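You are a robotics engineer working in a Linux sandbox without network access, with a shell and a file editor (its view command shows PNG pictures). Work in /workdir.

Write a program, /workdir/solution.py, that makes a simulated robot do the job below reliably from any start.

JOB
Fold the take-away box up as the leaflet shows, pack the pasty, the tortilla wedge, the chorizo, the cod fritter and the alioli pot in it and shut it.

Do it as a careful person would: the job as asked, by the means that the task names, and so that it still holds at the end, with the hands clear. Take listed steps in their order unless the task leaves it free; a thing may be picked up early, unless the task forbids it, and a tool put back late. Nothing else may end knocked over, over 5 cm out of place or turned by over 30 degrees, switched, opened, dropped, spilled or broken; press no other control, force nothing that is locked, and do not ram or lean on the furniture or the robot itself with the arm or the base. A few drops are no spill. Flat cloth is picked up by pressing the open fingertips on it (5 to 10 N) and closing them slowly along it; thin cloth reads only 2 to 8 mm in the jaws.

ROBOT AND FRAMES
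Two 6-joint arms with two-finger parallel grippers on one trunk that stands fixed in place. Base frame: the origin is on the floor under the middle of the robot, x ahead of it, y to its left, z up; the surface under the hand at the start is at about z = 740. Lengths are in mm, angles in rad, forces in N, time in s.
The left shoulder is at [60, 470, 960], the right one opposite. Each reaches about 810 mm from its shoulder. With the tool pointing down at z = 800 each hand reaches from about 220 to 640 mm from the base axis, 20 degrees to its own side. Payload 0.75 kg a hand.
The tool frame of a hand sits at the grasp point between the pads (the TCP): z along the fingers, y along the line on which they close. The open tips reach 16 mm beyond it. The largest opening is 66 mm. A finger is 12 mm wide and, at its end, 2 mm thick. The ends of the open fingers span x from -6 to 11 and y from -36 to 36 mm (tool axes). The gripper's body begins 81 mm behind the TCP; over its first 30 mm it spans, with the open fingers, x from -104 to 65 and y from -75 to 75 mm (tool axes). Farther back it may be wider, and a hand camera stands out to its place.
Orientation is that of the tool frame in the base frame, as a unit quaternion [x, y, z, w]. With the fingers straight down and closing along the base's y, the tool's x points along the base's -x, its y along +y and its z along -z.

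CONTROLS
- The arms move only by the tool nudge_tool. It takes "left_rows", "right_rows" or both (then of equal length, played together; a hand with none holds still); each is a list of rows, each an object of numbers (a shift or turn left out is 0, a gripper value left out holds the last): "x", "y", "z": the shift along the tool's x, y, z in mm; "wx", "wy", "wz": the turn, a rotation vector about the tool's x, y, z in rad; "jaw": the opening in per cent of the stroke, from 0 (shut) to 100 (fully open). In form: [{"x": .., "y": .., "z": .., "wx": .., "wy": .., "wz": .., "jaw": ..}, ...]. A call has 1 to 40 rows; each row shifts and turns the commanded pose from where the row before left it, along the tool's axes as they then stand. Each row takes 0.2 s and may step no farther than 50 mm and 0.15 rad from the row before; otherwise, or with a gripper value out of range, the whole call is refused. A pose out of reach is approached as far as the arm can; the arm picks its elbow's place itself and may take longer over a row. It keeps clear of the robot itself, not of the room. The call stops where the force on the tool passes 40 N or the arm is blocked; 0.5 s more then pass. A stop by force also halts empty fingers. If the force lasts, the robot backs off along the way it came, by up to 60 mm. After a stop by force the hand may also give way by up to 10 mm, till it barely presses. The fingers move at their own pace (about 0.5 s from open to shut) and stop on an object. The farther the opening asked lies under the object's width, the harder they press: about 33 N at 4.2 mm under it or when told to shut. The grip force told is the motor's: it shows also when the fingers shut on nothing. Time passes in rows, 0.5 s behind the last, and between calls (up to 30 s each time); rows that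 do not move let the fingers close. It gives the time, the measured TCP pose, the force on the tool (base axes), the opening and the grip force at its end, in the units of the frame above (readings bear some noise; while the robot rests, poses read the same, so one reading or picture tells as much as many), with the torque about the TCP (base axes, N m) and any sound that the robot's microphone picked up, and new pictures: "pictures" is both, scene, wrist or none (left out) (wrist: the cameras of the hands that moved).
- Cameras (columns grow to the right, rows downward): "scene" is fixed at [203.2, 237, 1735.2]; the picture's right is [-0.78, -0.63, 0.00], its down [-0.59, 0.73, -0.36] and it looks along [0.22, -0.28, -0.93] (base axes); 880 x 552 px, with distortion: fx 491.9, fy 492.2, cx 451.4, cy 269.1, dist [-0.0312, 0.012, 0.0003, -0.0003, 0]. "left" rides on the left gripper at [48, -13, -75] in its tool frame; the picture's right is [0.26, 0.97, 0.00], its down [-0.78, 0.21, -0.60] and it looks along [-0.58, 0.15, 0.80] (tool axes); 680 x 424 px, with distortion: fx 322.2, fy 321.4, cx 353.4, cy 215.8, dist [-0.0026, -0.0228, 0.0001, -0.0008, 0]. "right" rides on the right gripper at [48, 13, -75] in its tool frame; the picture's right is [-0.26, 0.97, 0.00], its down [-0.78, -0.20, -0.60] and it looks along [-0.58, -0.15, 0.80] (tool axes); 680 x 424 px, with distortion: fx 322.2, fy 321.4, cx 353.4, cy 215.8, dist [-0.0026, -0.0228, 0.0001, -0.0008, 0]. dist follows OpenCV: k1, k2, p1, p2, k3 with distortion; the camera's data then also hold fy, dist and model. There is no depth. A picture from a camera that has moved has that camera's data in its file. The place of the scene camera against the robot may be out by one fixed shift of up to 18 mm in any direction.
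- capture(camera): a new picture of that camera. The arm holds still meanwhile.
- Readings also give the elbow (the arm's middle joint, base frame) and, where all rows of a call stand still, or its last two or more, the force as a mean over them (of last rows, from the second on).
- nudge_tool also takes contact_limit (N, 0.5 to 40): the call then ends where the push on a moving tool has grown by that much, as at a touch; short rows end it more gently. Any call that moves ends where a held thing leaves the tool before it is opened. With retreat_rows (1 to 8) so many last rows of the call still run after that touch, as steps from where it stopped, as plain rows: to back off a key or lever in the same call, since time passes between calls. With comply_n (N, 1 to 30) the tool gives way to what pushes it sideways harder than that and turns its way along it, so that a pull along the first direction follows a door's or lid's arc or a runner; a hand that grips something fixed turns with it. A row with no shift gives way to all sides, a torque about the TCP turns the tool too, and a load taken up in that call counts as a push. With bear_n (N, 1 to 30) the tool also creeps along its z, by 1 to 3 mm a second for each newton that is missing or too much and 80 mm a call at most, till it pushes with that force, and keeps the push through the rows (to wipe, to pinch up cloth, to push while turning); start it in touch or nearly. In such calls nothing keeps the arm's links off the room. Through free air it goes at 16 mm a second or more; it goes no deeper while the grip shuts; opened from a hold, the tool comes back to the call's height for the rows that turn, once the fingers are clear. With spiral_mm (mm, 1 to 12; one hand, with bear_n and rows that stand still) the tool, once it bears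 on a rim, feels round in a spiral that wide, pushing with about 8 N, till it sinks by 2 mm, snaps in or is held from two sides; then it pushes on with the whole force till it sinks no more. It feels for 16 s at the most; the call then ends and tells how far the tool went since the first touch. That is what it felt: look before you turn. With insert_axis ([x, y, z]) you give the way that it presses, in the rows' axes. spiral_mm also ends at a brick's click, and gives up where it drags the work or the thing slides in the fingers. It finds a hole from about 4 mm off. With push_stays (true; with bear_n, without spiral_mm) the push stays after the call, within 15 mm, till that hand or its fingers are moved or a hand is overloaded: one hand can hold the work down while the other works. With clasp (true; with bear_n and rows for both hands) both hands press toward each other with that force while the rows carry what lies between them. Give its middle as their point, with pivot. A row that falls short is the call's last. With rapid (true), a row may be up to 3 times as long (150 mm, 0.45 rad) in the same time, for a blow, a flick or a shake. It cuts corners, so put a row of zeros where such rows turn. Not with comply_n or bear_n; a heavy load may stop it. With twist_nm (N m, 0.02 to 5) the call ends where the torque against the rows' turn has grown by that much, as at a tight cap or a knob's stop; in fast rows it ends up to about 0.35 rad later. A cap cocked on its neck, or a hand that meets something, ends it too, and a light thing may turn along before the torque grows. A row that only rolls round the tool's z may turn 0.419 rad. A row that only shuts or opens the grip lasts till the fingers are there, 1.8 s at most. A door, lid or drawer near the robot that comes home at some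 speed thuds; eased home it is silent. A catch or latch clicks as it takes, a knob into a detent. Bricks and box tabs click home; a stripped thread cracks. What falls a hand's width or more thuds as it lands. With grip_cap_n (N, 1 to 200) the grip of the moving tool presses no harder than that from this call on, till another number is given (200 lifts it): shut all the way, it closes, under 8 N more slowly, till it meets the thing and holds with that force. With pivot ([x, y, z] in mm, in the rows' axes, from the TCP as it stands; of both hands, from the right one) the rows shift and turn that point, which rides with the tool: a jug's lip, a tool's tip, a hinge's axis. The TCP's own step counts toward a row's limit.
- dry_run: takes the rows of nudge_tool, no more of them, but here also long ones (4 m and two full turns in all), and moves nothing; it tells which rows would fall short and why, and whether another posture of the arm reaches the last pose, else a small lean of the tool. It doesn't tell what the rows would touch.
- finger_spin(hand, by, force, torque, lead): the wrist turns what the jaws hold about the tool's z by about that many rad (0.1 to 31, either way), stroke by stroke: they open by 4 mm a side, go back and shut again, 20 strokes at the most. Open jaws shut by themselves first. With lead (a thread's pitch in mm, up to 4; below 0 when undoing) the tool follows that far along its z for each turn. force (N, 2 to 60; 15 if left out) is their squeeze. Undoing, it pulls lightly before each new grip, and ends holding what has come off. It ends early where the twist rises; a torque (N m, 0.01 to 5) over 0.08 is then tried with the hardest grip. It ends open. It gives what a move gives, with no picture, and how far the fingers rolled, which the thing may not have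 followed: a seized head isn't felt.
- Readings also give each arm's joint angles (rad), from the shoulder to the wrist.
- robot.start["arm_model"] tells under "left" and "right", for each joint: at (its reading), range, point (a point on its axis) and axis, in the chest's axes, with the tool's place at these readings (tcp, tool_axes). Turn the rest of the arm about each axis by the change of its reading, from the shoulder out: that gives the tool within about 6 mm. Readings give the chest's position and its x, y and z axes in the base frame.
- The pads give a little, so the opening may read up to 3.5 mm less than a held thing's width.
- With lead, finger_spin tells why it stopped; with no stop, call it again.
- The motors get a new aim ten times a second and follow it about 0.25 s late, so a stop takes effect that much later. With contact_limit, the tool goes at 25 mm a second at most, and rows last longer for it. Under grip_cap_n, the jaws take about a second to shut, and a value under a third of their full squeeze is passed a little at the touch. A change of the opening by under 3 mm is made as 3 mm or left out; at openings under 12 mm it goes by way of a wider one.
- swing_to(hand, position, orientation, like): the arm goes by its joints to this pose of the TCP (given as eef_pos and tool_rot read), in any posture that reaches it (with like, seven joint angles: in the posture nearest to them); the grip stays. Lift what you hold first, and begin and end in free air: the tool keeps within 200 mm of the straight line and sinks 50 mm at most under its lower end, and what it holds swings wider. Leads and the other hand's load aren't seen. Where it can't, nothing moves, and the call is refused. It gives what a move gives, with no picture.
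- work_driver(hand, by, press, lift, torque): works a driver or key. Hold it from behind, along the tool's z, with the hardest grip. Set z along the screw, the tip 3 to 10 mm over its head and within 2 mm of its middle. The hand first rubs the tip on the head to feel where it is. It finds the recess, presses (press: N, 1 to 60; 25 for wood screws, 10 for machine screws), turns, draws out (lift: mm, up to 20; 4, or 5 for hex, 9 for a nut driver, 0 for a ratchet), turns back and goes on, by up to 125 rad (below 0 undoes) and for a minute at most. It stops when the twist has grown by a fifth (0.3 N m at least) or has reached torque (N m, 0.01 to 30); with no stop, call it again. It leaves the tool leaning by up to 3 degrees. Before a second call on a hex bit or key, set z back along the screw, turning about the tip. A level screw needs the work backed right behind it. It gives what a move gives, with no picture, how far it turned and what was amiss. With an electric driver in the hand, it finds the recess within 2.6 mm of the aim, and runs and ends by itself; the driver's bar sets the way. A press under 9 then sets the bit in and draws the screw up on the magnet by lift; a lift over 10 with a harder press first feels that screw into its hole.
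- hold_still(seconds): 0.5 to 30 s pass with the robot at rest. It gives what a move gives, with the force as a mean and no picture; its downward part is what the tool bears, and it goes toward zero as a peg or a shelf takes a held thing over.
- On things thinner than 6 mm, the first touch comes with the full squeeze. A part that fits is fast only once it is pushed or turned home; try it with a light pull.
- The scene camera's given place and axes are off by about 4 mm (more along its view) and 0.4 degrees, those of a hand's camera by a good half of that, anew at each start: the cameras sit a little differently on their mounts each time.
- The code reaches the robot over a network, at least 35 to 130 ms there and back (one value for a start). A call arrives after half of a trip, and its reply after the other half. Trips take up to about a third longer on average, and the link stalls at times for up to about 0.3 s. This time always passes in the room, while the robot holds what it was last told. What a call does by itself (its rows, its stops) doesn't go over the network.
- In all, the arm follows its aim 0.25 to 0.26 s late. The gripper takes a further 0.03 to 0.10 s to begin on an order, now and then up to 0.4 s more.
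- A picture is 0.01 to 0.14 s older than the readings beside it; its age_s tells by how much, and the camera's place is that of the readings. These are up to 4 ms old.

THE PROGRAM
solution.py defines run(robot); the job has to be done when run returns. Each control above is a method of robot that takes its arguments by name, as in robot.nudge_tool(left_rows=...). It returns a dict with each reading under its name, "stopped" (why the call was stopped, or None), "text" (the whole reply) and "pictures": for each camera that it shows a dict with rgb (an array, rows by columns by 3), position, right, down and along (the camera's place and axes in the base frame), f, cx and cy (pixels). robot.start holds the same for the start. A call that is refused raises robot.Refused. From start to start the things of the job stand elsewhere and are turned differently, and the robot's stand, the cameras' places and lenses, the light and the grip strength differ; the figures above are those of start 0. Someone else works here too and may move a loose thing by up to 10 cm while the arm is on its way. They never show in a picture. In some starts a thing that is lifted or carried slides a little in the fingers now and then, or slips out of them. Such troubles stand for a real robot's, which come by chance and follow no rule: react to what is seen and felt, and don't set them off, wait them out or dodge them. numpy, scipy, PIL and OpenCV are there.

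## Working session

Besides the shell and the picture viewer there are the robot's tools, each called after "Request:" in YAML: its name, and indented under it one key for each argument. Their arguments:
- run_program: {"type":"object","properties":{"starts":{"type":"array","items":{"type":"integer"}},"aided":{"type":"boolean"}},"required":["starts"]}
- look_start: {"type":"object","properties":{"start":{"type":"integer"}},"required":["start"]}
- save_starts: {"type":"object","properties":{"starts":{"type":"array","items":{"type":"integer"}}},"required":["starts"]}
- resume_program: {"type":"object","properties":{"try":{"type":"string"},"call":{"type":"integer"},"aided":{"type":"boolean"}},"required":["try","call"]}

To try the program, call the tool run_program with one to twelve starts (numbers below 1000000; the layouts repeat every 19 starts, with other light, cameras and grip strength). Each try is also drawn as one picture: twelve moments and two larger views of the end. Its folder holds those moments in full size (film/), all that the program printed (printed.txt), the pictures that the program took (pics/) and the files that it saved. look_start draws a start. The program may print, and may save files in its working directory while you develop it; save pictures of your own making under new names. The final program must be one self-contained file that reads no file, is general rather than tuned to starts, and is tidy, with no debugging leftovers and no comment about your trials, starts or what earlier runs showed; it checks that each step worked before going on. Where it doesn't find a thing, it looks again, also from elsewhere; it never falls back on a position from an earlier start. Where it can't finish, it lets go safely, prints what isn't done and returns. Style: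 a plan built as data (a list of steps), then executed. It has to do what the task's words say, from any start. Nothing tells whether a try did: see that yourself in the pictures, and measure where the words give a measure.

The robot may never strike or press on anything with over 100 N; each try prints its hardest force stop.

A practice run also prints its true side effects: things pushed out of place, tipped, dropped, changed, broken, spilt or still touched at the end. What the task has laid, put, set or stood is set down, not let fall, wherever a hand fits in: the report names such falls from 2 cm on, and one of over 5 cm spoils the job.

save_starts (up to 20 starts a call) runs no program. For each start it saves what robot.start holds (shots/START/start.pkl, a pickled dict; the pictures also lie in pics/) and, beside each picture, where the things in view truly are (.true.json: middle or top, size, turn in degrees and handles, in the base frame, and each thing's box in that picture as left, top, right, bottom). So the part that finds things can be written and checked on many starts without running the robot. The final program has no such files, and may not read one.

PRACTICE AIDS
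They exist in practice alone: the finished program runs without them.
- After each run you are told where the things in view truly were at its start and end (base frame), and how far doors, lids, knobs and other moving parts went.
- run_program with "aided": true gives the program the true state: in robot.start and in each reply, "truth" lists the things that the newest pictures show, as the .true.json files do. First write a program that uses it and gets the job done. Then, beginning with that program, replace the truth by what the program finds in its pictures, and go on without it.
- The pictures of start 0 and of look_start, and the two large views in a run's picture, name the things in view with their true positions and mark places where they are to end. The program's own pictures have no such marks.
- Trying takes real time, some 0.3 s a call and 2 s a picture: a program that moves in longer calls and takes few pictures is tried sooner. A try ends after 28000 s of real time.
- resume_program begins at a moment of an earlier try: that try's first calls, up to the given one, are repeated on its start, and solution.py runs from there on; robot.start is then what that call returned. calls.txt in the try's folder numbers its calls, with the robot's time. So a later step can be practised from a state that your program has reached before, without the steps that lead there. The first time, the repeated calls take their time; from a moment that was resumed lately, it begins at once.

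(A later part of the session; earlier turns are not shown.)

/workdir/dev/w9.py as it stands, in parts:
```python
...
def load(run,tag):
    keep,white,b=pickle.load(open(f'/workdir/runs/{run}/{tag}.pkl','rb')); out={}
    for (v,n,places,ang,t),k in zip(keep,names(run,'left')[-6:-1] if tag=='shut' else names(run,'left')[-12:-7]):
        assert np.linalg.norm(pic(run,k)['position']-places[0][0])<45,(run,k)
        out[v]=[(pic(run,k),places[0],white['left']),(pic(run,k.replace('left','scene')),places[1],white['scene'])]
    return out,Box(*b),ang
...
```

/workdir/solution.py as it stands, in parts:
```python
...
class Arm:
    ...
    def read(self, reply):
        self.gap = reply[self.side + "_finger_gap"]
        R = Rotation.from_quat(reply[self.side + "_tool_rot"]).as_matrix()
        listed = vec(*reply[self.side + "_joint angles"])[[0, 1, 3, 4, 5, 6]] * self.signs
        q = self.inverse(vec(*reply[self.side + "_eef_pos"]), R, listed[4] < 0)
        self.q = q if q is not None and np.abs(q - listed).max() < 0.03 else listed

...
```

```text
truly, at the start (base frame, mm): take-away box middle [429.0, 267.0, 741.0], turned -179.0 degrees; pasty middle [278.0, -255.0, 754.0], turned -86.0 degrees; take-away box inside top [429.0, 265.0, 743.0], turned -179.0 degrees; tortilla wedge middle [340.0, -255.0, 757.0], turned -90.0 degrees; chorizo middle [402.0, -255.0, 756.0], turned -96.0 degrees; cod fritter middle [460.0, -255.0, 758.0], turned -82.0 degrees; alioli pot middle [522.0, -255.0, 759.0], turned -90.0 degrees; black order tray middle [400.0, -255.0, 746.0], turned -90.0 degrees; take-away box right lid wing middle [323.0, 15.0, 741.0], turned to 0.0 degrees (shut 90.0, open 0.0); take-away box right back ear middle [311.0, 139.0, 741.0], turned to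 0.0 degrees (shut 90.0, open 0.0); take-away box lid middle [434.0, 21.0, 741.0], turned to 0.0 degrees (shut 90.0, open 0.0); take-away box back wall middle [431.0, 141.0, 741.0], turned to -0.0 degrees (shut 90.0, open 0.0); take-away box lid flap middle [436.0, -95.0, 741.0], turned to 0.0 degrees (shut 90.0, open 0.0); take-away box right side middle [308.0, 265.0, 741.0], turned to 0.0 degrees (shut 90.0, open 0.0); take-away box left lid wing middle [544.0, 20.0, 741.0], turned to 0.0 degrees (shut 90.0, open 0.0); take-away box left back ear middle [552.0, 144.0, 741.0], turned to 0.0 degrees (shut 90.0, open 0.0)
truly, at the end (base frame, mm): take-away box inside top [380.0, 24.0, 743.0], turned -1.0 degrees; take-away box left lid wing middle [290.0, 29.0, 770.0], turned to 94.6 degrees (shut 90.0, open 0.0); take-away box left side middle [284.0, 25.0, 766.0], turned to 89.5 degrees (shut 90.0, open 0.0); take-away box lid middle [381.0, 30.0, 788.0], turned to 93.1 degrees (shut 90.0, open 0.0); take-away box back wall middle [383.0, 125.0, 766.0], turned to 87.4 degrees (shut 90.0, open 0.0); black order tray middle [405.0, -254.0, 746.0], turned -90.0 degrees; take-away box wall top middle [378.0, -76.0, 790.0], turned to 80.8 degrees (shut 90.0, open 0.0); take-away box lid flap middle [378.0, -67.0, 768.0], turned to 86.5 degrees (shut 90.0, open 0.0); take-away box inner wall middle [378.0, -72.0, 767.0], turned to 98.2 degrees (shut 90.0, open 0.0); take-away box front wall middle [378.0, -79.0, 766.0], turned to 89.5 degrees (shut 90.0, open 0.0); take-away box right lid wing middle [471.0, 24.0, 770.0], turned to 93.7 degrees (shut 90.0, open 0.0); take-away box right side middle [477.0, 20.0, 766.0], turned to 89.5 degrees (shut 90.0, open 0.0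)
truly, parts that move: take-away box right lid wing turns from 90 (shut) to 0 (open) degrees: 0 at the start, -0.3 to 158.6 on the way, 93.7 at the end; take-away box right back ear turns from 90 (shut) to 0 (open) degrees: 0 at the start, -8.3 to 154.9 on the way, 89.4 at the end; take-away box lid turns from 90 (shut) to 0 (open) degrees: 0 at the start, 0 to 93.3 on the way, 93.1 at the end; take-away box back wall turns from 90 (shut) to 0 (open) degrees: -0 at the start, -0.3 to 90.5 on the way, 87.4 at the end; take-away box lid flap turns from 90 (shut) to 0 (open) degrees: 0 at the start, -9.4 to 135.9 on the way, 86.5 at the end; take-away box right side turns from 90 (shut) to 0 (open) degrees: 0 at the start, 0 to 139.9 on the way, 89.5 at the end; take-away box left lid wing turns from 90 (shut) to 0 (open) degrees: 0 at the start, 0 to 160 on the way, 94.6 at the end; take-away box left back ear turns from 90 (shut) to 0 (open) degrees: 0 at the start, -1 to 142.3 on the way, 89.4 at the end
The box is folded, packed and shut.

start 519: the program ran to its end; ended at 1212 s after 437 calls; force stops 0; side effects: none; picture: runs/130_start519/film.png
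truly, at the start (base frame, mm): take-away box middle [506.0, 285.0, 741.0], turned 178.0 degrees; pasty middle [378.0, -255.0, 754.0], turned -86.0 degrees; take-away box inside top [506.0, 284.0, 743.0], turned 178.0 degrees; tortilla wedge middle [440.0, -255.0, 757.0], turned -90.0 degrees; chorizo middle [502.0, -255.0, 756.0], turned -96.0 degrees; cod fritter middle [560.0, -255.0, 758.0], turned -82.0 degrees; alioli pot middle [622.0, -255.0, 759.0], turned -90.0 degrees; black order tray middle [500.0, -255.0, 746.0], turned -90.0 degrees; take-away box right lid wing middle [387.0, 40.0, 741.0], turned to 0.0 degrees (shut 90.0, open 0.0); take-away box right back ear middle [381.0, 164.0, 741.0], turned to 0.0 degrees (shut 90.0, open 0.0); burger press plunger middle [660.0, -670.0, 1042.0], slid to -0.0 (shut 0.0, open 85.0); take-away box lid middle [497.0, 39.0, 741.0], turned to 0.0 degrees (shut 90.0, open 0.0); take-away box right side middle [385.0, 289.0, 741.0], turned to 0.0 degrees (shut 90.0, open 0.0); take-away box back wall middle [502.0, 160.0, 741.0], turned to -0.0 degrees (shut 90.0, open 0.0); take-away box lid flap middle [494.0, -77.0, 741.0], turned to 0.0 degrees (shut 90.0, open 0.0)
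truly, at the end (base frame, mm): take-away box middle [379.0, 18.0, 741.0], turned -2.0 degrees; take-away box inside top [379.0, 20.0, 743.0], turned -2.0 degrees; take-away box back wall middle [383.0, 121.0, 766.0], turned to 87.4 degrees (shut 90.0, open 0.0); take-away box lid middle [380.0, 25.0, 790.0], turned to 92.6 degrees (shut 90.0, open 0.0); take-away box right lid wing middle [471.0, 19.0, 771.0], turned to 91.1 degrees (shut 90.0, open 0.0); take-away box right side middle [476.0, 15.0, 766.0], turned to 89.5 degrees (shut 90.0, open 0.0); black order tray middle [500.0, -254.0, 746.0], turned -90.0 degrees; take-away box left lid wing middle [288.0, 25.0, 771.0], turned to 91.0 degrees (shut 90.0, open 0.0); take-away box left side middle [283.0, 22.0, 766.0], turned to 89.5 degrees (shut 90.0, open 0.0); take-away box wall top middle [376.0, -80.0, 790.0], turned to 83.3 degrees (shut 90.0, open 0.0); take-away box lid flap middle [376.0, -72.0, 770.0], turned to 87.0 degrees (shut 90.0, open 0.0); take-away box inner wall middle [376.0, -77.0, 767.0], turned to 95.8 degrees (shut 90.0, open 0.0); take-away box front wall middle [375.0, -84.0, 766.0], turned to 89.4 degrees (shut 90.0, open 0.0); burger press plunger middle [660.0, -670.0, 1042.0], slid to -0.0 (shut 0.0, open 85.0)
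truly, parts that move: take-away box right lid wing turns from 90 (shut) to 0 (open) degrees: 0 at the start, 0 to 158.6 on the way, 91.1 at the end; take-away box right back ear turns from 90 (shut) to 0 (open) degrees: 0 at the start, -8.1 to 155 on the way, 89.4 at the end; burger press plunger slides from 0 (shut) to 85 (open) mm: -0 at the start, -0 to -0 on the way, -0 at the end; take-away box lid turns from 90 (shut) to 0 (open) degrees: 0 at the start, 0 to 92.9 on the way, 92.6 at the end; take-away box right side turns from 90 (shut) to 0 (open) degrees: 0 at the start, 0 to 139.8 on the way, 89.5 at the end; take-away box back wall turns from 90 (shut) to 0 (open) degrees: -0 at the start, -0.5 to 90.5 on the way, 87.4 at the end; take-away box lid flap turns from 90 (shut) to 0 (open) degrees: 0 at the start, -10.5 to 135.7 on the way, 87 at the end; take-away box front wall turns from 90 (shut) to 0 (open) degrees: -0 at the start, -0 to 90.9 on the way, 89.4 at the end
Trying to pack the alioli pot: the alioli pot is no longer there.
The box is folded, packed and shut.

start 520: the program ran to its end; ended at 1191 s after 432 calls; force stops 0; side effects: none; picture: runs/130_start520/film.png
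truly, at the start (base frame, mm): take-away box middle [505.0, 225.0, 741.0], turned 166.0 degrees; pasty middle [328.0, -305.0, 754.0], turned -86.0 degrees; take-away box inside top [504.0, 224.0, 743.0], turned 166.0 degrees; tortilla wedge middle [390.0, -305.0, 757.0], turned -90.0 degrees; chorizo middle [452.0, -305.0, 756.0], turned -96.0 degrees; cod fritter middle [510.0, -305.0, 758.0], turned -82.0 degrees; alioli pot middle [572.0, -305.0, 759.0], turned -90.0 degrees; black order tray middle [450.0, -305.0, 746.0], turned -90.0 degrees; take-away box lid flap middle [414.0, -126.0, 741.0], turned to 0.0 degrees (shut 90.0, open 0.0); take-away box right lid wing middle [335.0, 11.0, 741.0], turned to 0.0 degrees (shut 90.0, open 0.0); take-away box right back ear middle [357.0, 134.0, 741.0], turned to 0.0 degrees (shut 90.0, open 0.0); take-away box lid middle [443.0, -13.0, 741.0], turned to 0.0 degrees (shut 90.0, open 0.0); take-away box back wall middle [473.0, 103.0, 741.0], turned to -0.0 degrees (shut 90.0, open 0.0); take-away box right side middle [388.0, 255.0, 741.0], turned to 0.0 degrees (shut 90.0, open 0.0); take-away box left lid wing middle [550.0, -44.0, 741.0], turned to 0.0 degrees (shut 90.0, open 0.0); take-away box left back ear middle [590.0, 74.0, 741.0], turned to 0.0 degrees (shut 90.0, open 0.0)
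truly, at the end (base frame, mm): take-away box middle [367.0, 20.0, 741.0], turned -3.0 degrees; take-away box inside top [367.0, 22.0, 743.0], turned -3.0 degrees; take-away box left side middle [270.0, 25.0, 766.0], turned to 89.5 degrees (shut 90.0, open 0.0); take-away box left lid wing middle [277.0, 29.0, 767.0], turned to 95.4 degrees (shut 90.0, open 0.0); take-away box lid middle [367.0, 27.0, 786.0], turned to 94.2 degrees (shut 90.0, open 0.0); take-away box back wall middle [372.0, 123.0, 766.0], turned to 87.7 degrees (shut 90.0, open 0.0); black order tray middle [450.0, -305.0, 746.0], turned -90.0 degrees; take-away box wall top middle [362.0, -78.0, 790.0], turned to 80.6 degrees (shut 90.0, open 0.0); take-away box lid flap middle [363.0, -70.0, 763.0], turned to 85.6 degrees (shut 90.0, open 0.0); take-away box inner wall middle [362.0, -74.0, 767.0], turned to 98.4 degrees (shut 90.0, open 0.0); take-away box front wall middle [362.0, -82.0, 766.0], turned to 89.5 degrees (shut 90.0, open 0.0); take-away box right lid wing middle [459.0, 20.0, 767.0], turned to 90.4 degrees (shut 90.0, open 0.0); take-away box right side middle [463.0, 15.0, 766.0], turned to 89.5 degrees (shut 90.0, open 0.0)
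truly, parts that move: take-away box lid flap turns from 90 (shut) to 0 (open) degrees: 0 at the start, -8.4 to 135.7 on the way, 85.6 at the end; take-away box right lid wing turns from 90 (shut) to 0 (open) degrees: 0 at the start, -2.2 to 157.3 on the way, 90.4 at the end; take-away box right back ear turns from 90 (shut) to 0 (open) degrees: 0 at the start, -7.8 to 151.1 on the way, 89.8 at the end; take-away box lid turns from 90 (shut) to 0 (open) degrees: 0 at the start, 0 to 94.2 on the way, 94.2 at the end; take-away box back wall turns from 90 (shut) to 0 (open) degrees: -0 at the start, -0.6 to 90.5 on the way, 87.7 at the end; take-away box right side turns from 90 (shut) to 0 (open) degrees: 0 at the start, 0 to 139.6 on the way, 89.5 at the end; take-away box left lid wing turns from 90 (shut) to 0 (open) degrees: 0 at the start, 0 to 161.5 on the way, 95.4 at the end; take-away box left back ear turns from 90 (shut) to 0 (open) degrees: 0 at the start, -1 to 147.3 on the way, 89.9 at the end
The box is folded, packed and shut.

start 521: the program ran to its end; ended at 1193 s after 420 calls; force stops 0; side effects: none; picture: runs/130_start521/film.png
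truly, at the start (base frame, mm): take-away box middle [466.0, 279.0, 741.0], turned -174.0 degrees; pasty middle [278.0, -255.0, 754.0], turned -86.0 degrees; take-away box inside top [466.0, 277.0, 743.0], turned -174.0 degrees; tortilla wedge middle [340.0, -255.0, 757.0], turned -90.0 degrees; chorizo middle [402.0, -255.0, 756.0], turned -96.0 degrees; cod fritter middle [460.0, -255.0, 758.0], turned -82.0 degrees; alioli pot middle [522.0, -255.0, 759.0], turned -90.0 degrees; take-away box right back ear middle [359.0, 142.0, 741.0], turned to 0.0 degrees (shut 90.0, open 0.0); take-away box right lid wing middle [381.0, 19.0, 741.0], turned to 0.0 degrees (shut 90.0, open 0.0); black order tray middle [400.0, -255.0, 746.0], turned -90.0 degrees; take-away box right side middle [346.0, 267.0, 741.0], turned to 0.0 degrees (shut 90.0, open 0.0); take-away box back wall middle [479.0, 154.0, 741.0], turned to -0.0 degrees (shut 90.0, open 0.0); take-away box lid middle [491.0, 34.0, 741.0], turned to 0.0 degrees (shut 90.0, open 0.0); take-away box lid flap middle [503.0, -81.0, 741.0], turned to 0.0 degrees (shut 90.0, open 0.0); take-away box right front ear middle [333.0, 393.0, 741.0], turned to -0.0 degrees (shut 90.0, open 0.0); take-away box left back ear middle [599.0, 167.0, 741.0], turned to 0.0 degrees (shut 90.0, open 0.0)
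truly, at the end (base frame, mm): take-away box inside top [379.0, 26.0, 743.0], turned -1.0 degrees; take-away box left lid wing middle [287.0, 30.0, 767.0], turned to 92.8 degrees (shut 90.0, open 0.0); take-away box left side middle [282.0, 25.0, 766.0], turned to 89.6 degrees (shut 90.0, open 0.0); take-away box lid middle [379.0, 31.0, 786.0], turned to 94.4 degrees (shut 90.0, open 0.0); take-away box back wall middle [380.0, 127.0, 766.0], turned to 87.5 degrees (shut 90.0, open 0.0); black order tray middle [405.0, -253.0, 746.0], turned -90.0 degrees; take-away box wall top middle [377.0, -74.0, 790.0], turned to 80.8 degrees (shut 90.0, open 0.0); take-away box inner wall middle [377.0, -71.0, 767.0], turned to 98.2 degrees (shut 90.0, open 0.0); take-away box front wall middle [377.0, -78.0, 766.0], turned to 89.5 degrees (shut 90.0, open 0.0); burger press plunger middle [560.0, -670.0, 1042.0], slid to -0.0 (shut 0.0, open 85.0); take-away box right side middle [475.0, 23.0, 766.0], turned to 89.6 degrees (shut 90.0, open 0.0)
truly, parts that move: take-away box right back ear turns from 90 (shut) to 0 (open) degrees: 0 at the start, -7.7 to 148 on the way, 89.5 at the end; take-away box right lid wing turns from 90 (shut) to 0 (open) degrees: 0 at the start, 0 to 159.1 on the way, 94.1 at the end; take-away box right side turns from 90 (shut) to 0 (open) degrees: 0 at the start, 0 to 139.6 on the way, 89.6 at the end; take-away box back wall turns from 90 (shut) to 0 (open) degrees: -0 at the start, -0.5 to 90.5 on the way, 87.5 at the end; take-away box lid turns from 90 (shut) to 0 (open) degrees: 0 at the start, 0 to 94.4 on the way, 94.4 at the end; take-away box lid flap turns from 90 (shut) to 0 (open) degrees: 0 at the start, -9.1 to 136.7 on the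 way, 85.4 at the end; take-away box right front ear turns from 90 (shut) to 0 (open) degrees: -0 at the start, -7.4 to 155 on the way, 89.6 at the end; take-away box left back ear turns from 90 (shut) to 0 (open) degrees: 0 at the start, -0.9 to 142.2 on the way, 89.6 at the end
The box is folded, packed and shut.

start 522: the program ran to its end; ended at 1168 s after 418 calls; force stops 0; side effects: none; picture: runs/130_start522/film.png
truly, at the start (base frame, mm): take-away box middle [500.0, 295.0, 741.0], turned 180.0 degrees; pasty middle [378.0, -205.0, 754.0], turned -86.0 degrees; take-away box inside top [500.0, 293.0, 743.0], turned 180.0 degrees; tortilla wedge middle [440.0, -205.0, 757.0], turned -90.0 degrees; chorizo middle [502.0, -205.0, 756.0], turned -96.0 degrees; cod fritter middle [560.0, -205.0, 758.0], turned -82.0 degrees; alioli pot middle [622.0, -205.0, 759.0], turned -90.0 degrees; take-away box right lid wing middle [389.0, 45.0, 741.0], turned to 0.0 degrees (shut 90.0, open 0.0); take-away box right back ear middle [380.0, 169.0, 741.0], turned to 0.0 degrees (shut 90.0, open 0.0); black order tray middle [500.0, -205.0, 746.0], turned -90.0 degrees; take-away box lid flap middle [500.0, -68.0, 741.0], turned to 0.0 degrees (shut 90.0, open 0.0); take-away box lid middle [500.0, 48.0, 741.0], turned to 0.0 degrees (shut 90.0, open 0.0); take-away box right side middle [379.0, 295.0, 741.0], turned to 0.0 degrees (shut 90.0, open 0.0); take-away box back wall middle [500.0, 169.0, 741.0], turned to -0.0 degrees (shut 90.0, open 0.0)
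truly, at the end (base frame, mm): take-away box middle [379.0, 19.0, 741.0], turned -1.0 degrees; take-away box lid middle [379.0, 26.0, 789.0], turned to 93.0 degrees (shut 90.0, open 0.0); take-away box left lid wing middle [287.0, 25.0, 770.0], turned to 90.5 degrees (shut 90.0, open 0.0); take-away box left side middle [282.0, 22.0, 766.0], turned to 89.5 degrees (shut 90.0, open 0.0); take-away box back wall middle [381.0, 122.0, 766.0], turned to 87.4 degrees (shut 90.0, open 0.0); take-away box wall top middle [377.0, -79.0, 790.0], turned to 79.8 degrees (shut 90.0, open 0.0); take-away box left front ear middle [309.0, -78.0, 766.0], turned to 89.6 degrees (shut 90.0, open 0.0); take-away box right lid wing middle [471.0, 21.0, 770.0], turned to 90.3 degrees (shut 90.0, open 0.0); take-away box lid flap middle [377.0, -71.0, 768.0], turned to 86.6 degrees (shut 90.0, open 0.0); take-away box inner wall middle [377.0, -75.0, 767.0], turned to 99.2 degrees (shut 90.0, open 0.0); take-away box right side middle [476.0, 17.0, 766.0], turned to 89.5 degrees (shut 90.0, open 0.0); take-away box front wall middle [377.0, -83.0, 766.0], turned to 89.5 degrees (shut 90.0, open 0.0); black order tray middle [500.0, -205.0, 746.0], turned -90.0 degrees; burger press plunger middle [660.0, -620.0, 1042.0], slid to -0.0 (shut 0.0, open 85.0)
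truly, parts that move: take-away box right lid wing turns from 90 (shut) to 0 (open) degrees: 0 at the start, 0 to 158.1 on the way, 90.3 at the end; take-away box right back ear turns from 90 (shut) to 0 (open) degrees: 0 at the start, -6.8 to 155.3 on the way, 89.4 at the end; take-away box lid flap turns from 90 (shut) to 0 (open) degrees: 0 at the start, -10.9 to 136 on the way, 86.6 at the end; take-away box lid turns from 90 (shut) to 0 (open) degrees: 0 at the start, 0 to 93 on the way, 93 at the end; take-away box right side turns from 90 (shut) to 0 (open) degrees: 0 at the start, 0 to 139.1 on the way, 89.5 at the end; take-away box back wall turns from 90 (shut) to 0 (open) degrees: -0 at the start, -0.7 to 90.5 on the way, 87.4 at the end; take-away box front wall turns from 90 (shut) to 0 (open) degrees: -0 at the start, -0.1 to 91.2 on the way, 89.5 at the end; take-away box wall top turns from 90 (shut) to 0 (open) degrees: -0 at the start, -0.1 to 117.3 on the way, 79.8 at the end
The box is folded, packed and shut.

start 523: the program ran to its end; ended at 1129 s after 415 calls; force stops 0; side effects: none; picture: runs/130_start523/film.png
truly, at the start (base frame, mm): take-away box middle [499.0, 334.0, 741.0], turned 171.0 degrees; pasty middle [328.0, -205.0, 754.0], turned -86.0 degrees; take-away box inside top [499.0, 332.0, 743.0], turned 171.0 degrees; tortilla wedge middle [390.0, -205.0, 757.0], turned -90.0 degrees; chorizo middle [452.0, -205.0, 756.0], turned -96.0 degrees; cod fritter middle [510.0, -205.0, 758.0], turned -82.0 degrees; alioli pot middle [572.0, -205.0, 759.0], turned -90.0 degrees; take-away box right lid wing middle [350.0, 105.0, 741.0], turned to 0.0 degrees (shut 90.0, open 0.0); take-away box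 lid middle [460.0, 91.0, 741.0], turned to 0.0 degrees (shut 90.0, open 0.0); take-away box right back ear middle [360.0, 230.0, 741.0], turned to 0.0 degrees (shut 90.0, open 0.0); take-away box lid flap middle [441.0, -24.0, 741.0], turned to 0.0 degrees (shut 90.0, open 0.0); take-away box back wall middle [479.0, 210.0, 741.0], turned to -0.0 degrees (shut 90.0, open 0.0); take-away box left lid wing middle [569.0, 70.0, 741.0], turned to 0.0 degrees (shut 90.0, open 0.0); black order tray middle [450.0, -205.0, 746.0], turned -90.0 degrees; take-away box right side middle [380.0, 353.0, 741.0], turned to 0.0 degrees (shut 90.0, open 0.0); take-away box left back ear middle [598.0, 191.0, 741.0], turned to 0.0 degrees (shut 90.0, open 0.0)
truly, at the end (base frame, mm): take-away box left lid wing middle [284.0, 21.0, 772.0], turned to 95.3 degrees (shut 90.0, open 0.0); take-away box left side middle [277.0, 18.0, 766.0], turned to 89.5 degrees (shut 90.0, open 0.0); take-away box lid middle [374.0, 22.0, 790.0], turned to 92.1 degrees (shut 90.0, open 0.0); take-away box back wall middle [377.0, 117.0, 766.0], turned to 87.3 degrees (shut 90.0, open 0.0); take-away box wall top middle [371.0, -84.0, 790.0], turned to 82.7 degrees (shut 90.0, open 0.0); take-away box lid flap middle [371.0, -76.0, 772.0], turned to 87.4 degrees (shut 90.0, open 0.0); take-away box inner wall middle [371.0, -80.0, 767.0], turned to 96.3 degrees (shut 90.0, open 0.0); take-away box front wall middle [371.0, -87.0, 766.0], turned to 89.4 degrees (shut 90.0, open 0.0); burger press plunger middle [610.0, -620.0, 1042.0], slid to -0.0 (shut 0.0, open 85.0); black order tray middle [450.0, -205.0, 746.0], turned -90.0 degrees; take-away box right lid wing middle [466.0, 15.0, 772.0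], turned to 90.5 degrees (shut 90.0, open 0.0); take-away box right side middle [471.0, 11.0, 766.0], turned to 89.5 degrees (shut 90.0, open 0.0); mince ball middle [585.0, -789.0, 893.0], turned -90.0 degrees
truly, parts that move: take-away box right lid wing turns from 90 (shut) to 0 (open) degrees: 0 at the start, 0 to 157.5 on the way, 90.5 at the end; take-away box lid turns from 90 (shut) to 0 (open) degrees: 0 at the start, 0 to 92.1 on the way, 92.1 at the end; take-away box right back ear turns from 90 (shut) to 0 (open) degrees: 0 at the start, -7.9 to 154.6 on the way, 89.4 at the end; take-away box lid flap turns from 90 (shut) to 0 (open) degrees: 0 at the start, -9 to 136.9 on the way, 87.4 at the end; take-away box back wall turns from 90 (shut) to 0 (open) degrees: -0 at the start, -0.4 to 90.5 on the way, 87.3 at the end; take-away box left lid wing turns from 90 (shut) to 0 (open) degrees: 0 at the start, -0.4 to 161.6 on the way, 95.3 at the end; take-away box right side turns from 90 (shut) to 0 (open) degrees: 0 at the start, 0 to 139.7 on the way, 89.5 at the end; take-away box left back ear turns from 90 (shut) to 0 (open) degrees: 0 at the start, -0.9 to 148.4 on the way, 89.4 at the end
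The box is folded, packed and shut.
```

```bash
cd /workdir; ls runs/130_start512 runs/130_start512/film; ls runs/130_start512/pics | tail -30 | tr '\n' ' '; ls runs/130_start512/pics | wc -l; tail -60 runs/130_start512/calls.txt | cut -c1-110 | head -5
```

```text
runs/130_start512:
calls.txt
film
film.png
pics
printed.txt
solution.py

runs/130_start512/film:
00_0s.png
01_118s.png
02_225s.png
03_394s.png
04_532s.png
05_656s.png
06_802s.png
07_903s.png
08_978s.png
09_1042s.png
10_1105s.png
11_1195s.png
415_right.json 415_right.png 421_left.json 421_left.png 421_scene.json 421_scene.png 425_right.json 425_right.png 427_right.json 427_right.png 431_left.json 431_left.png 431_scene.json 431_scene.png 432_right.json 432_right.png 434_right.json 434_right.png 440_left.json 440_left.png 440_scene.json 440_scene.png 444_right.json 444_right.png 447_scene.json 447_scene.png 478_left.json 478_left.png 478_scene.json 478_scene.png 280
382 1052.1 s nudge_tool
383 1053.9 s nudge_tool
384 1059.3 s nudge_tool
385 1060.1 s nudge_tool
386 1061.9 s nudge_tool
```

View /workdir/runs/130_start513/film.png

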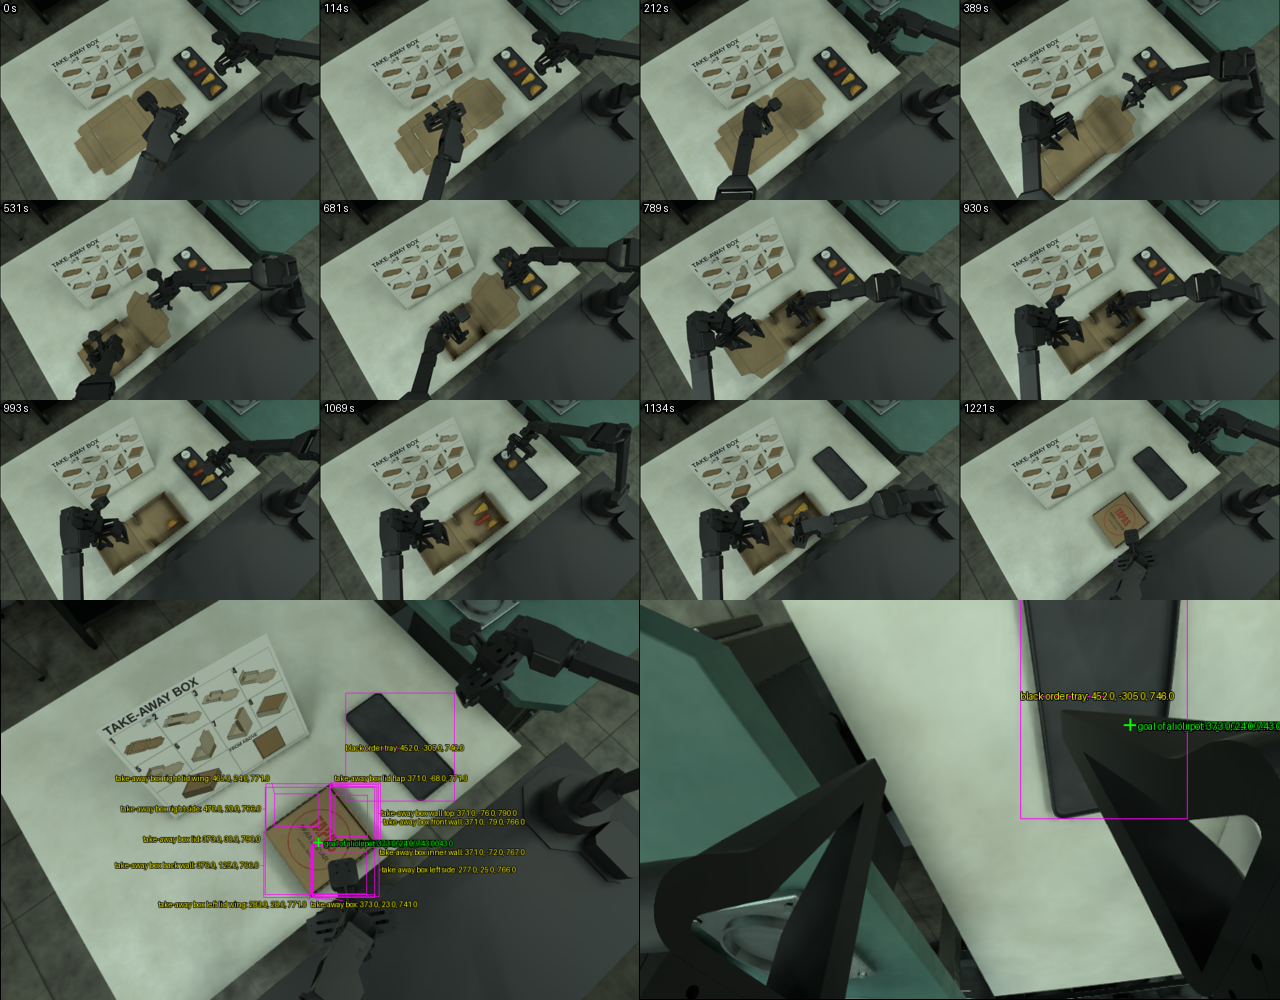

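```bash
cd /workdir && cmp solution.py runs/130_start512/solution.py && echo same-as-run && python3 - <<'E'
import glob,cv2,json,numpy as np
tiles=[]
for s in range(512,524):
    d=f'runs/130_start{s}'
    f=sorted(glob.glob(d+'/film/*.png'))[-1]
    im=cv2.imread(f)
    h,w=im.shape[:2]
    c=im[int(.12*h):int(.92*h),int(.2*w):int(.85*w)]
    c=cv2.resize(c,(400,309)); c=np.clip(c.astype(float)*170/np.percentile(c,80),0,255).astype(np.uint8)
    cv2.putText(c,str(s),(5,22),0,.8,(0,0,255),2); tiles.append(c)
cv2.imwrite('m_end130.png',np.vstack([np.hstack(tiles[i:i+4]) for i in (0,4,8)]))
E
ls runs/130_start514/pics/*.png | tail -24 | xargs -n1 basename | tr '\n' ' '; grep -n "def check_packed\|def check_stayed\|def in_box\|def check_lid\|def check_all\|def pack\|def shut\|def count" solution.py; sed -n '/^PLAN/,$p' solution.py
```

```text
same-as-run
384_right.png 386_right.png 392_left.png 392_scene.png 396_right.png 398_right.png 401_left.png 401_scene.png 402_right.png 404_right.png 410_left.png 410_scene.png 414_right.png 416_right.png 420_left.png 420_scene.png 421_right.png 423_right.png 429_left.png 429_scene.png 433_right.png 436_scene.png 467_left.png 467_scene.png 849:    def check_stayed(self, views):
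1760:def pack(bench, name):
1853:def shut(bench):
1894:def check_lid(box):
PLAN = [
    Step("find the blank", find_blank),
    Step("gauge the left arm", gauge, ("left", (130, -230), 12)),
    Step("gauge the right arm", gauge, ("right", (-170, -370), 10)),
    Step("find the food", find_tray),
    Step("take hold of the flap", hold_flap),
    Step("fold up the near side", fold_side, (Grip("near side", (-123, 0), 15, 1), (425, 320), 144.5), {"near side": (74, 100)}),
    Step("fold up the far side", fold_side, (Grip("far side", (124, 40), 205, 1), (350, 335), -96.5), {"far side": (74, 100)}),
    ear_step("far", "back"), ear_step("far", "front"), ear_step("near", "front"), ear_step("near", "back"),
    Step("crease the front wall", crease_front, (), {"front": (15, 60), "rim": (50, 100)}),
    Step("roll the front wall over the ears", roll_over, (), {"front": (82, 100), "near side": (74, 100), "far side": (74, 100)}),
    Step("click the tabs into their slots", latch, (), {"front": (85, 95)}),
    Step("fold up the back wall", raise_back, (), {"back": (10, 45), "lid": (10, 45)}),
    Step("turn the box toward the food", turn_round),
    *wing_steps("near wing", -1), *wing_steps("far wing", 1),
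    Step("fold the flap", fold_flap, (), {"flap": (65, 95)}),
    Step("draw the box near", draw_near),
    *(Step(f"pack the {name}", pack, (name,)) for name in FOODS),
    Step("shut the box", shut, (), dict.fromkeys(("back", "lid", "flap"), (70, 110)), check_lid),
]


def let_go(bench, arm):
    """Opens the hand and draws it back as far as it will go."""
    with suppress(Trouble):
        bench.anchor(arm)
    here = Pose(*arm.pose(), np.zeros(3), min(arm.gap + 25, OPEN))
    for back, up in ((0, 0), (0, 0), (20, 0), (45, 15), (60, 40)):
        with suppress(Trouble):
            bench.line(arm, [here.drawn_back(back).raised(up)] * 2, step=12, loose=True, grip_cap_n=200)


def back_off(bench, keep_flap):
    """Frees the hands after a mishap; the right one first sets down what it holds."""
    let_go(bench, bench.left)
    if bench.way_down and bench.right.gap > 0.8:
        with suppress(Trouble):
            bench.line(bench.right, bench.way_down, step=12, loose=True)
    if not (keep_flap and has_card(bench.right)):
        bench.way_down = []
        let_go(bench, bench.right)


def attempt(bench, step):
    """Does a step and checks it, and tries again after a mishap. Gives the last trouble, or None."""
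    trouble = None
    for _ in range(6):
        try:
            if trouble:
                back_off(bench, keep_flap=True)
                if bench.box:
                    bench.look(*step.folds)
            step.do(bench, *step.given)
            folds = bench.look(*step.folds).folds if step.folds else {}
            for panel, (least, most) in step.folds.items():
                if not least <= folds[panel] <= most:
                    raise Trouble(f"the {panel} stands at {folds[panel]:.0f} degrees")
            if step.check:
                step.check(bench.box)
            return None
        except (Trouble, ValueError) as error:  # a ValueError comes of a picture with nothing to measure
            trouble = str(error)
            print(f"Trying to {step.name}: {trouble}.")
    return trouble


def run(robot):
    bench = Bench(robot)
    for number, step in enumerate(PLAN):
        trouble = attempt(bench, step)
        if trouble:
            back_off(bench, keep_flap=False)
            print(f"Gave up, as {trouble}. Not done: {', '.join(left.name for left in PLAN[number:])}.")
            return
    print("The box is folded, packed and shut.")
```

View /workdir/m_end130.png

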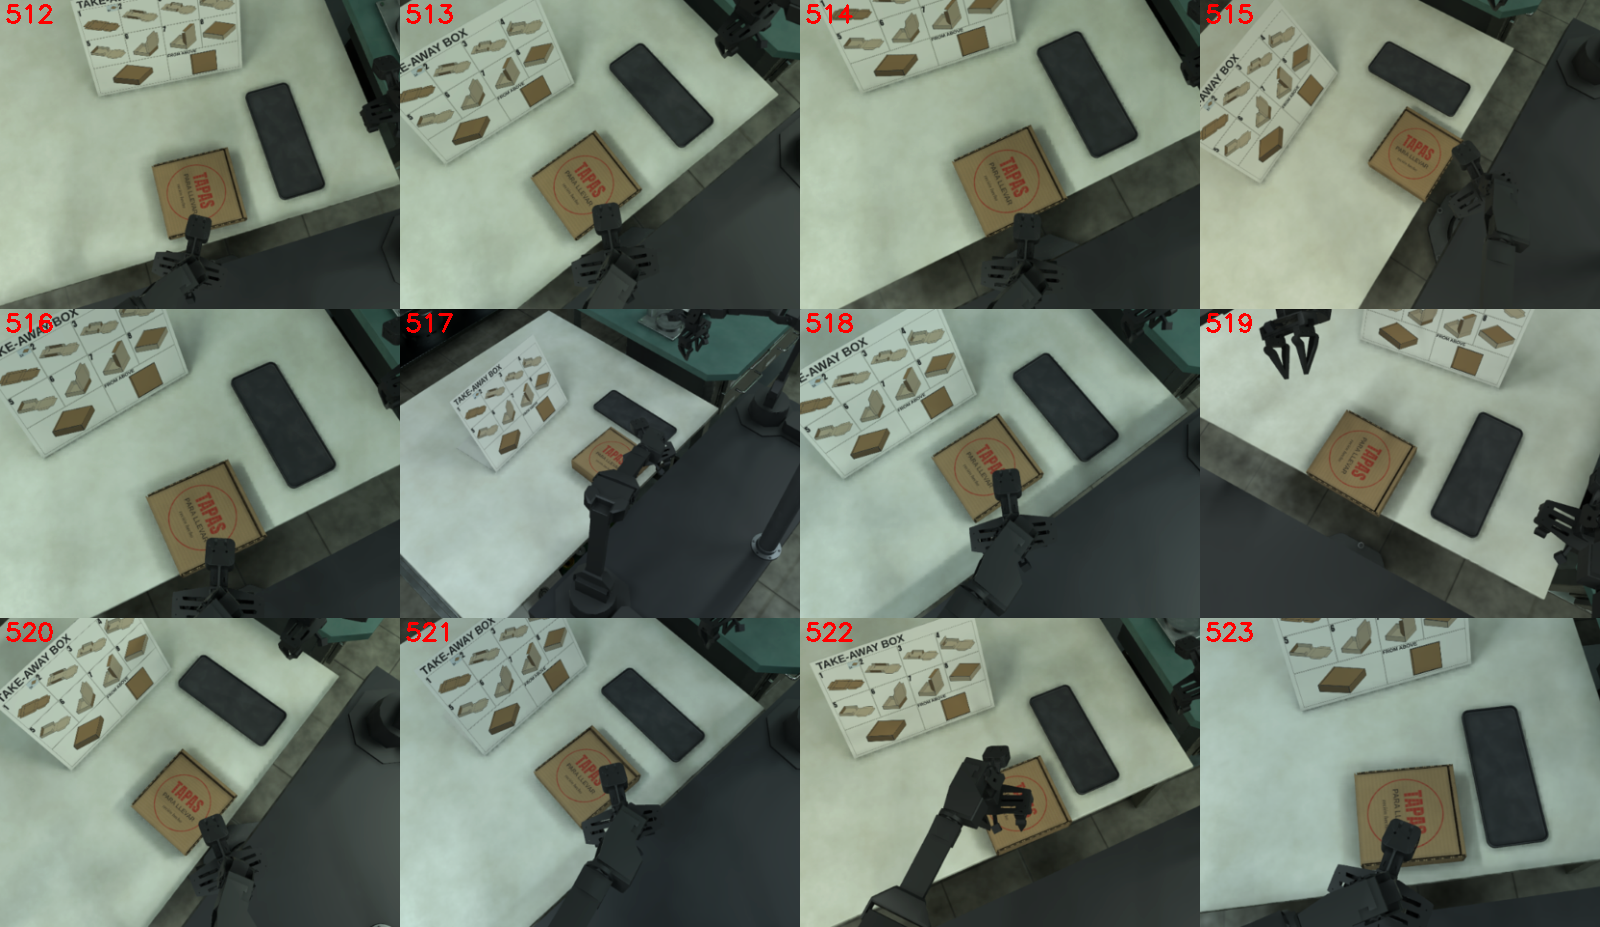

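```bash
cd /workdir && python3 - <<'E'
import glob,cv2,json,numpy as np
tiles=[]
for s in range(512,524):
    d=f'runs/130_start{s}'
    f=sorted(glob.glob(d+'/pics/*_right.png'))[-1]
    im=cv2.imread(f); c=cv2.resize(im,(453,283)); c=np.clip(c.astype(float)*190/np.percentile(c,92),0,255).astype(np.uint8)
    cv2.putText(c,str(s),(5,22),0,.8,(0,0,255),2); tiles.append(c)
    j=json.load(open(sorted(glob.glob(d+'/pics/*_left.json'))[-1]))
    p=np.array(j['position']); print(s,'left cam',p.round(),'along',np.round(j['along'],2),'| last calls',[l.split()[-1] for l in open(d+'/calls.txt').read().split('\n')[-4:] if l])
cv2.imwrite('m_in130.png',np.vstack([np.hstack(tiles[i:i+3]) for i in (0,3,6,9)]))
E
sed -n 1853,1905p solution.py
```

```text
512 left cam [ 128.  112. 1018.] along [ 0.62 -0.25 -0.75] | last calls ['nudge_tool', 'nudge_tool', 'nudge_tool']
513 left cam [ 134.  111. 1010.] along [ 0.67 -0.26 -0.7 ] | last calls ['nudge_tool', 'nudge_tool', 'nudge_tool']
514 left cam [ 134.  104. 1012.] along [ 0.66 -0.28 -0.69] | last calls ['nudge_tool', 'nudge_tool', 'nudge_tool']
515 left cam [ 137.  109. 1004.] along [ 0.67 -0.22 -0.71] | last calls ['nudge_tool', 'nudge_tool', 'nudge_tool']
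516 left cam [ 132.  113. 1014.] along [ 0.66 -0.28 -0.7 ] | last calls ['nudge_tool', 'nudge_tool', 'nudge_tool']
517 left cam [ 136.  112. 1009.] along [ 0.66 -0.27 -0.7 ] | last calls ['nudge_tool', 'nudge_tool', 'nudge_tool']
518 left cam [ 136.  109. 1014.] along [ 0.66 -0.26 -0.7 ] | last calls ['nudge_tool', 'nudge_tool', 'nudge_tool']
519 left cam [ 461.  243. 1088.] along [-0.18 -0.59 -0.79] | last calls ['nudge_tool', 'nudge_tool', 'nudge_tool']
520 left cam [ 142.  113. 1007.] along [ 0.64 -0.26 -0.72] | last calls ['nudge_tool', 'nudge_tool', 'nudge_tool']
521 left cam [ 140.  110. 1011.] along [ 0.69 -0.24 -0.69] | last calls ['nudge_tool', 'nudge_tool', 'nudge_tool']
522 left cam [ 265.  136. 1100.] along [ 0.3 -0.3 -0.9] | last calls ['nudge_tool', 'nudge_tool', 'nudge_tool']
523 left cam [ 134.  105. 1016.] along [ 0.63 -0.28 -0.72] | last calls ['nudge_tool', 'nudge_tool', 'nudge_tool']
def shut(bench):
    """With the left hand astride the rear, the right one bends the flap in behind the front wall and presses the lid home."""
    put_back(bench)
    left, right, box = bench.left, bench.right, bench.box

    def astride_flap(lid, flap, off=0, wide=0, down=0, back=0):
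        shape = box.folded({"back": 90, "lid": lid, "flap": flap})
        top, face = shape.place((0, -302.5, 0), "lid"), shape.place((0, -369.5, -wide), "flap")
        gap = min(np.linalg.norm(face - top) + 0.8, OPEN)
        R = axes(np.cross(face - top, box.R[:, 0]), top - face)
        return Pose(top - off * R[:, 2], R, fingertip(1, gap), gap, -down * EZ - back * box.R[:, 1])

    def on_lid(lid, lean, gap, down, back):
        top = box.folded({"back": 90, "lid": lid}).place((0, -302.5, 0), "lid")
        return Pose(top, box.R @ hand(-90, lean, -90), fingertip(1, gap), gap, -down * EZ - back * box.R[:, 1])

    def follow(make, keys, per, rear):
        for k in range(len(keys) - 1):
            poses = sweep(make, keys[k:k + 2], per)
            backing = [astride_rear(box, *values) for values in np.linspace(*rear[k:k + 2], len(poses) + 1)[1:]]
            bench.together({right: poses, left: backing}, loose=True)
            if right.shortfall() > 13:
                raise Trouble("the flap has caught on the front wall")

    swing_lid(bench)
    bend = np.clip(box.folds["flap"], 45, 76)
    tuck = [(62, bend, 42, 10, 0, 0), (65, bend, 0, 10, 0, 0), (69, 76, 0, 4, 1, 0), (71, 110, 0, 0, 2, 5),
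            (78, 110, 0, 0, 2, 5), (81.5, 106, 0, 0, 2, 5)]
    # The hand rolls round its upper fingertip and opens little by little, so that the lid can't spring up meanwhile.
    press = [(81.5, 30, 44, 2, 5), (82, 17, 44, 3, 2), (85, 4, OPEN, 4, 0), (90, 4, OPEN, 4, 0), (90, 4, OPEN, 15, 0)]
    bench.travel(right, astride_flap(*tuck[0]), box.folded({"back": 90, "lid": 62}))
    follow(astride_flap, tuck, (2, 5, 10, 5, 2, 2), [(AJAR, 0)] * 3 + [(60, 5), (65, 5), (66, 5)])
    follow(on_lid, press, (1.5, 3, 3.5, 4, 3), [(66, 5), (66, 2)] + [(66, 0)] * 3)
    for arm in (left, right):
        here = Pose(*arm.pose(arm.aim), np.zeros(3))
        bench.line(arm, [here.drawn_back(length) for length in (0, 10, 90)], step=15)
    bench.box = box.folded({"back": 89, "lid": 92, "flap": 87})
    bench.vantage = 360, 160, 45  # low down, where the slope of the lid shows
    park(bench, right)


def check_lid(box):
    """The outline of the shut box tells the height of the lid's front edge far better than the angle of either crease."""
    gape = box.place((0, -342, 0), "lid")[2] - box.place((0, 150, 0), "front")[2]
    if gape > 26:
        raise Trouble(f"the lid gapes by {gape:.0f} mm")


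# ---------------------------------------------------------------- the plan

class Step(NamedTuple):
    """What to do, with what, between which angles the creases then have to be seen, and what else to check on the box."""
    name: str
```

View /workdir/m_in130.png

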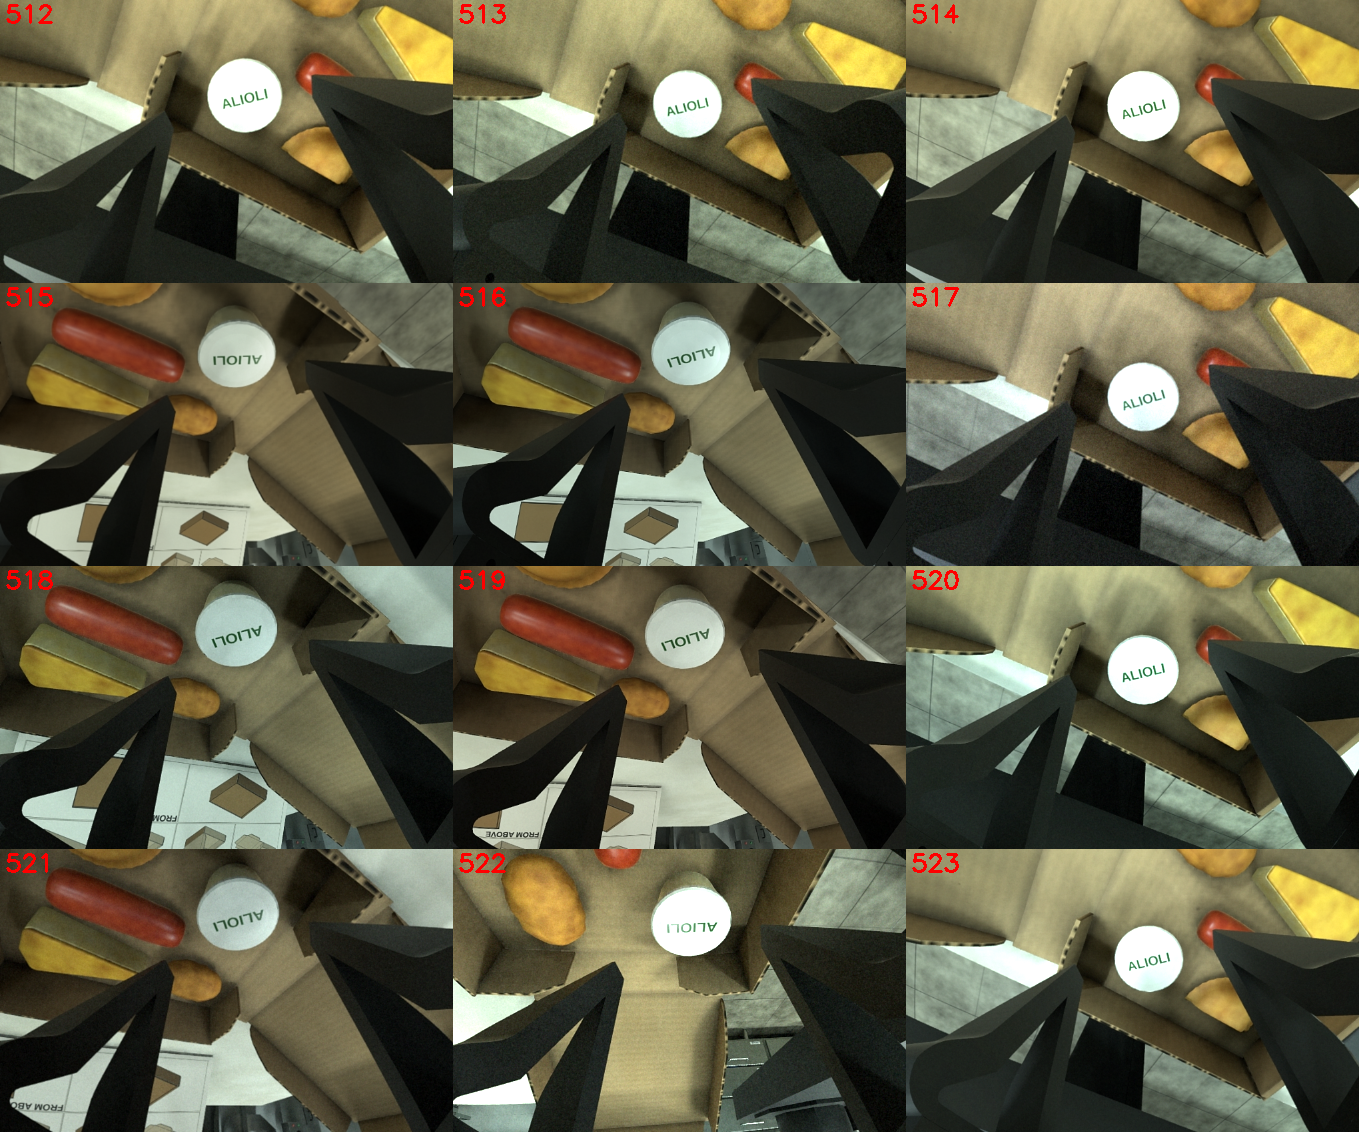

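```bash
cd /workdir && python3 - <<'E'
import glob,cv2,json,numpy as np,os
def load(f,t,size=(340,212)):
    im=cv2.imread(f); c=cv2.resize(im,size); c=np.clip(c.astype(float)*200/np.percentile(c,95),0,255).astype(np.uint8)
    cv2.putText(c,t,(5,18),0,.55,(0,0,255),2); return c
rows=[]
for s,n in ((512,10),(517,10),(519,10)):
    fs=sorted(glob.glob(f'runs/130_start{s}/pics/*_right.png'))
    # views over the tray only
    fs=[f for f in fs if json.load(open(f[:-3]+'json'))['position'][1]<-90][-6:]
    print(s,[os.path.basename(f)[:3] for f in fs])
    rows.append(np.hstack([load(f,f'{s} {os.path.basename(f)[:3]}',(272,170)) for f in fs]))
d='runs/130_start522'
fs=sorted(glob.glob(d+'/pics/*_left.png'))[-4:-1]+sorted(glob.glob(d+'/pics/*_scene.png'))[-3:-1]
r=np.hstack([load(f,'522 '+os.path.basename(f)[:-4],(544,340)) for f in (fs[2],fs[3],fs[4])])
cv2.imwrite('m_gone130.png',np.vstack(rows+[r]))
E
```

```text
512 ['409', '413', '415', '427', '432', '434']
517 ['403', '407', '409', '421', '426', '428']
519 ['391', '403', '407', '422', '426', '428']
```

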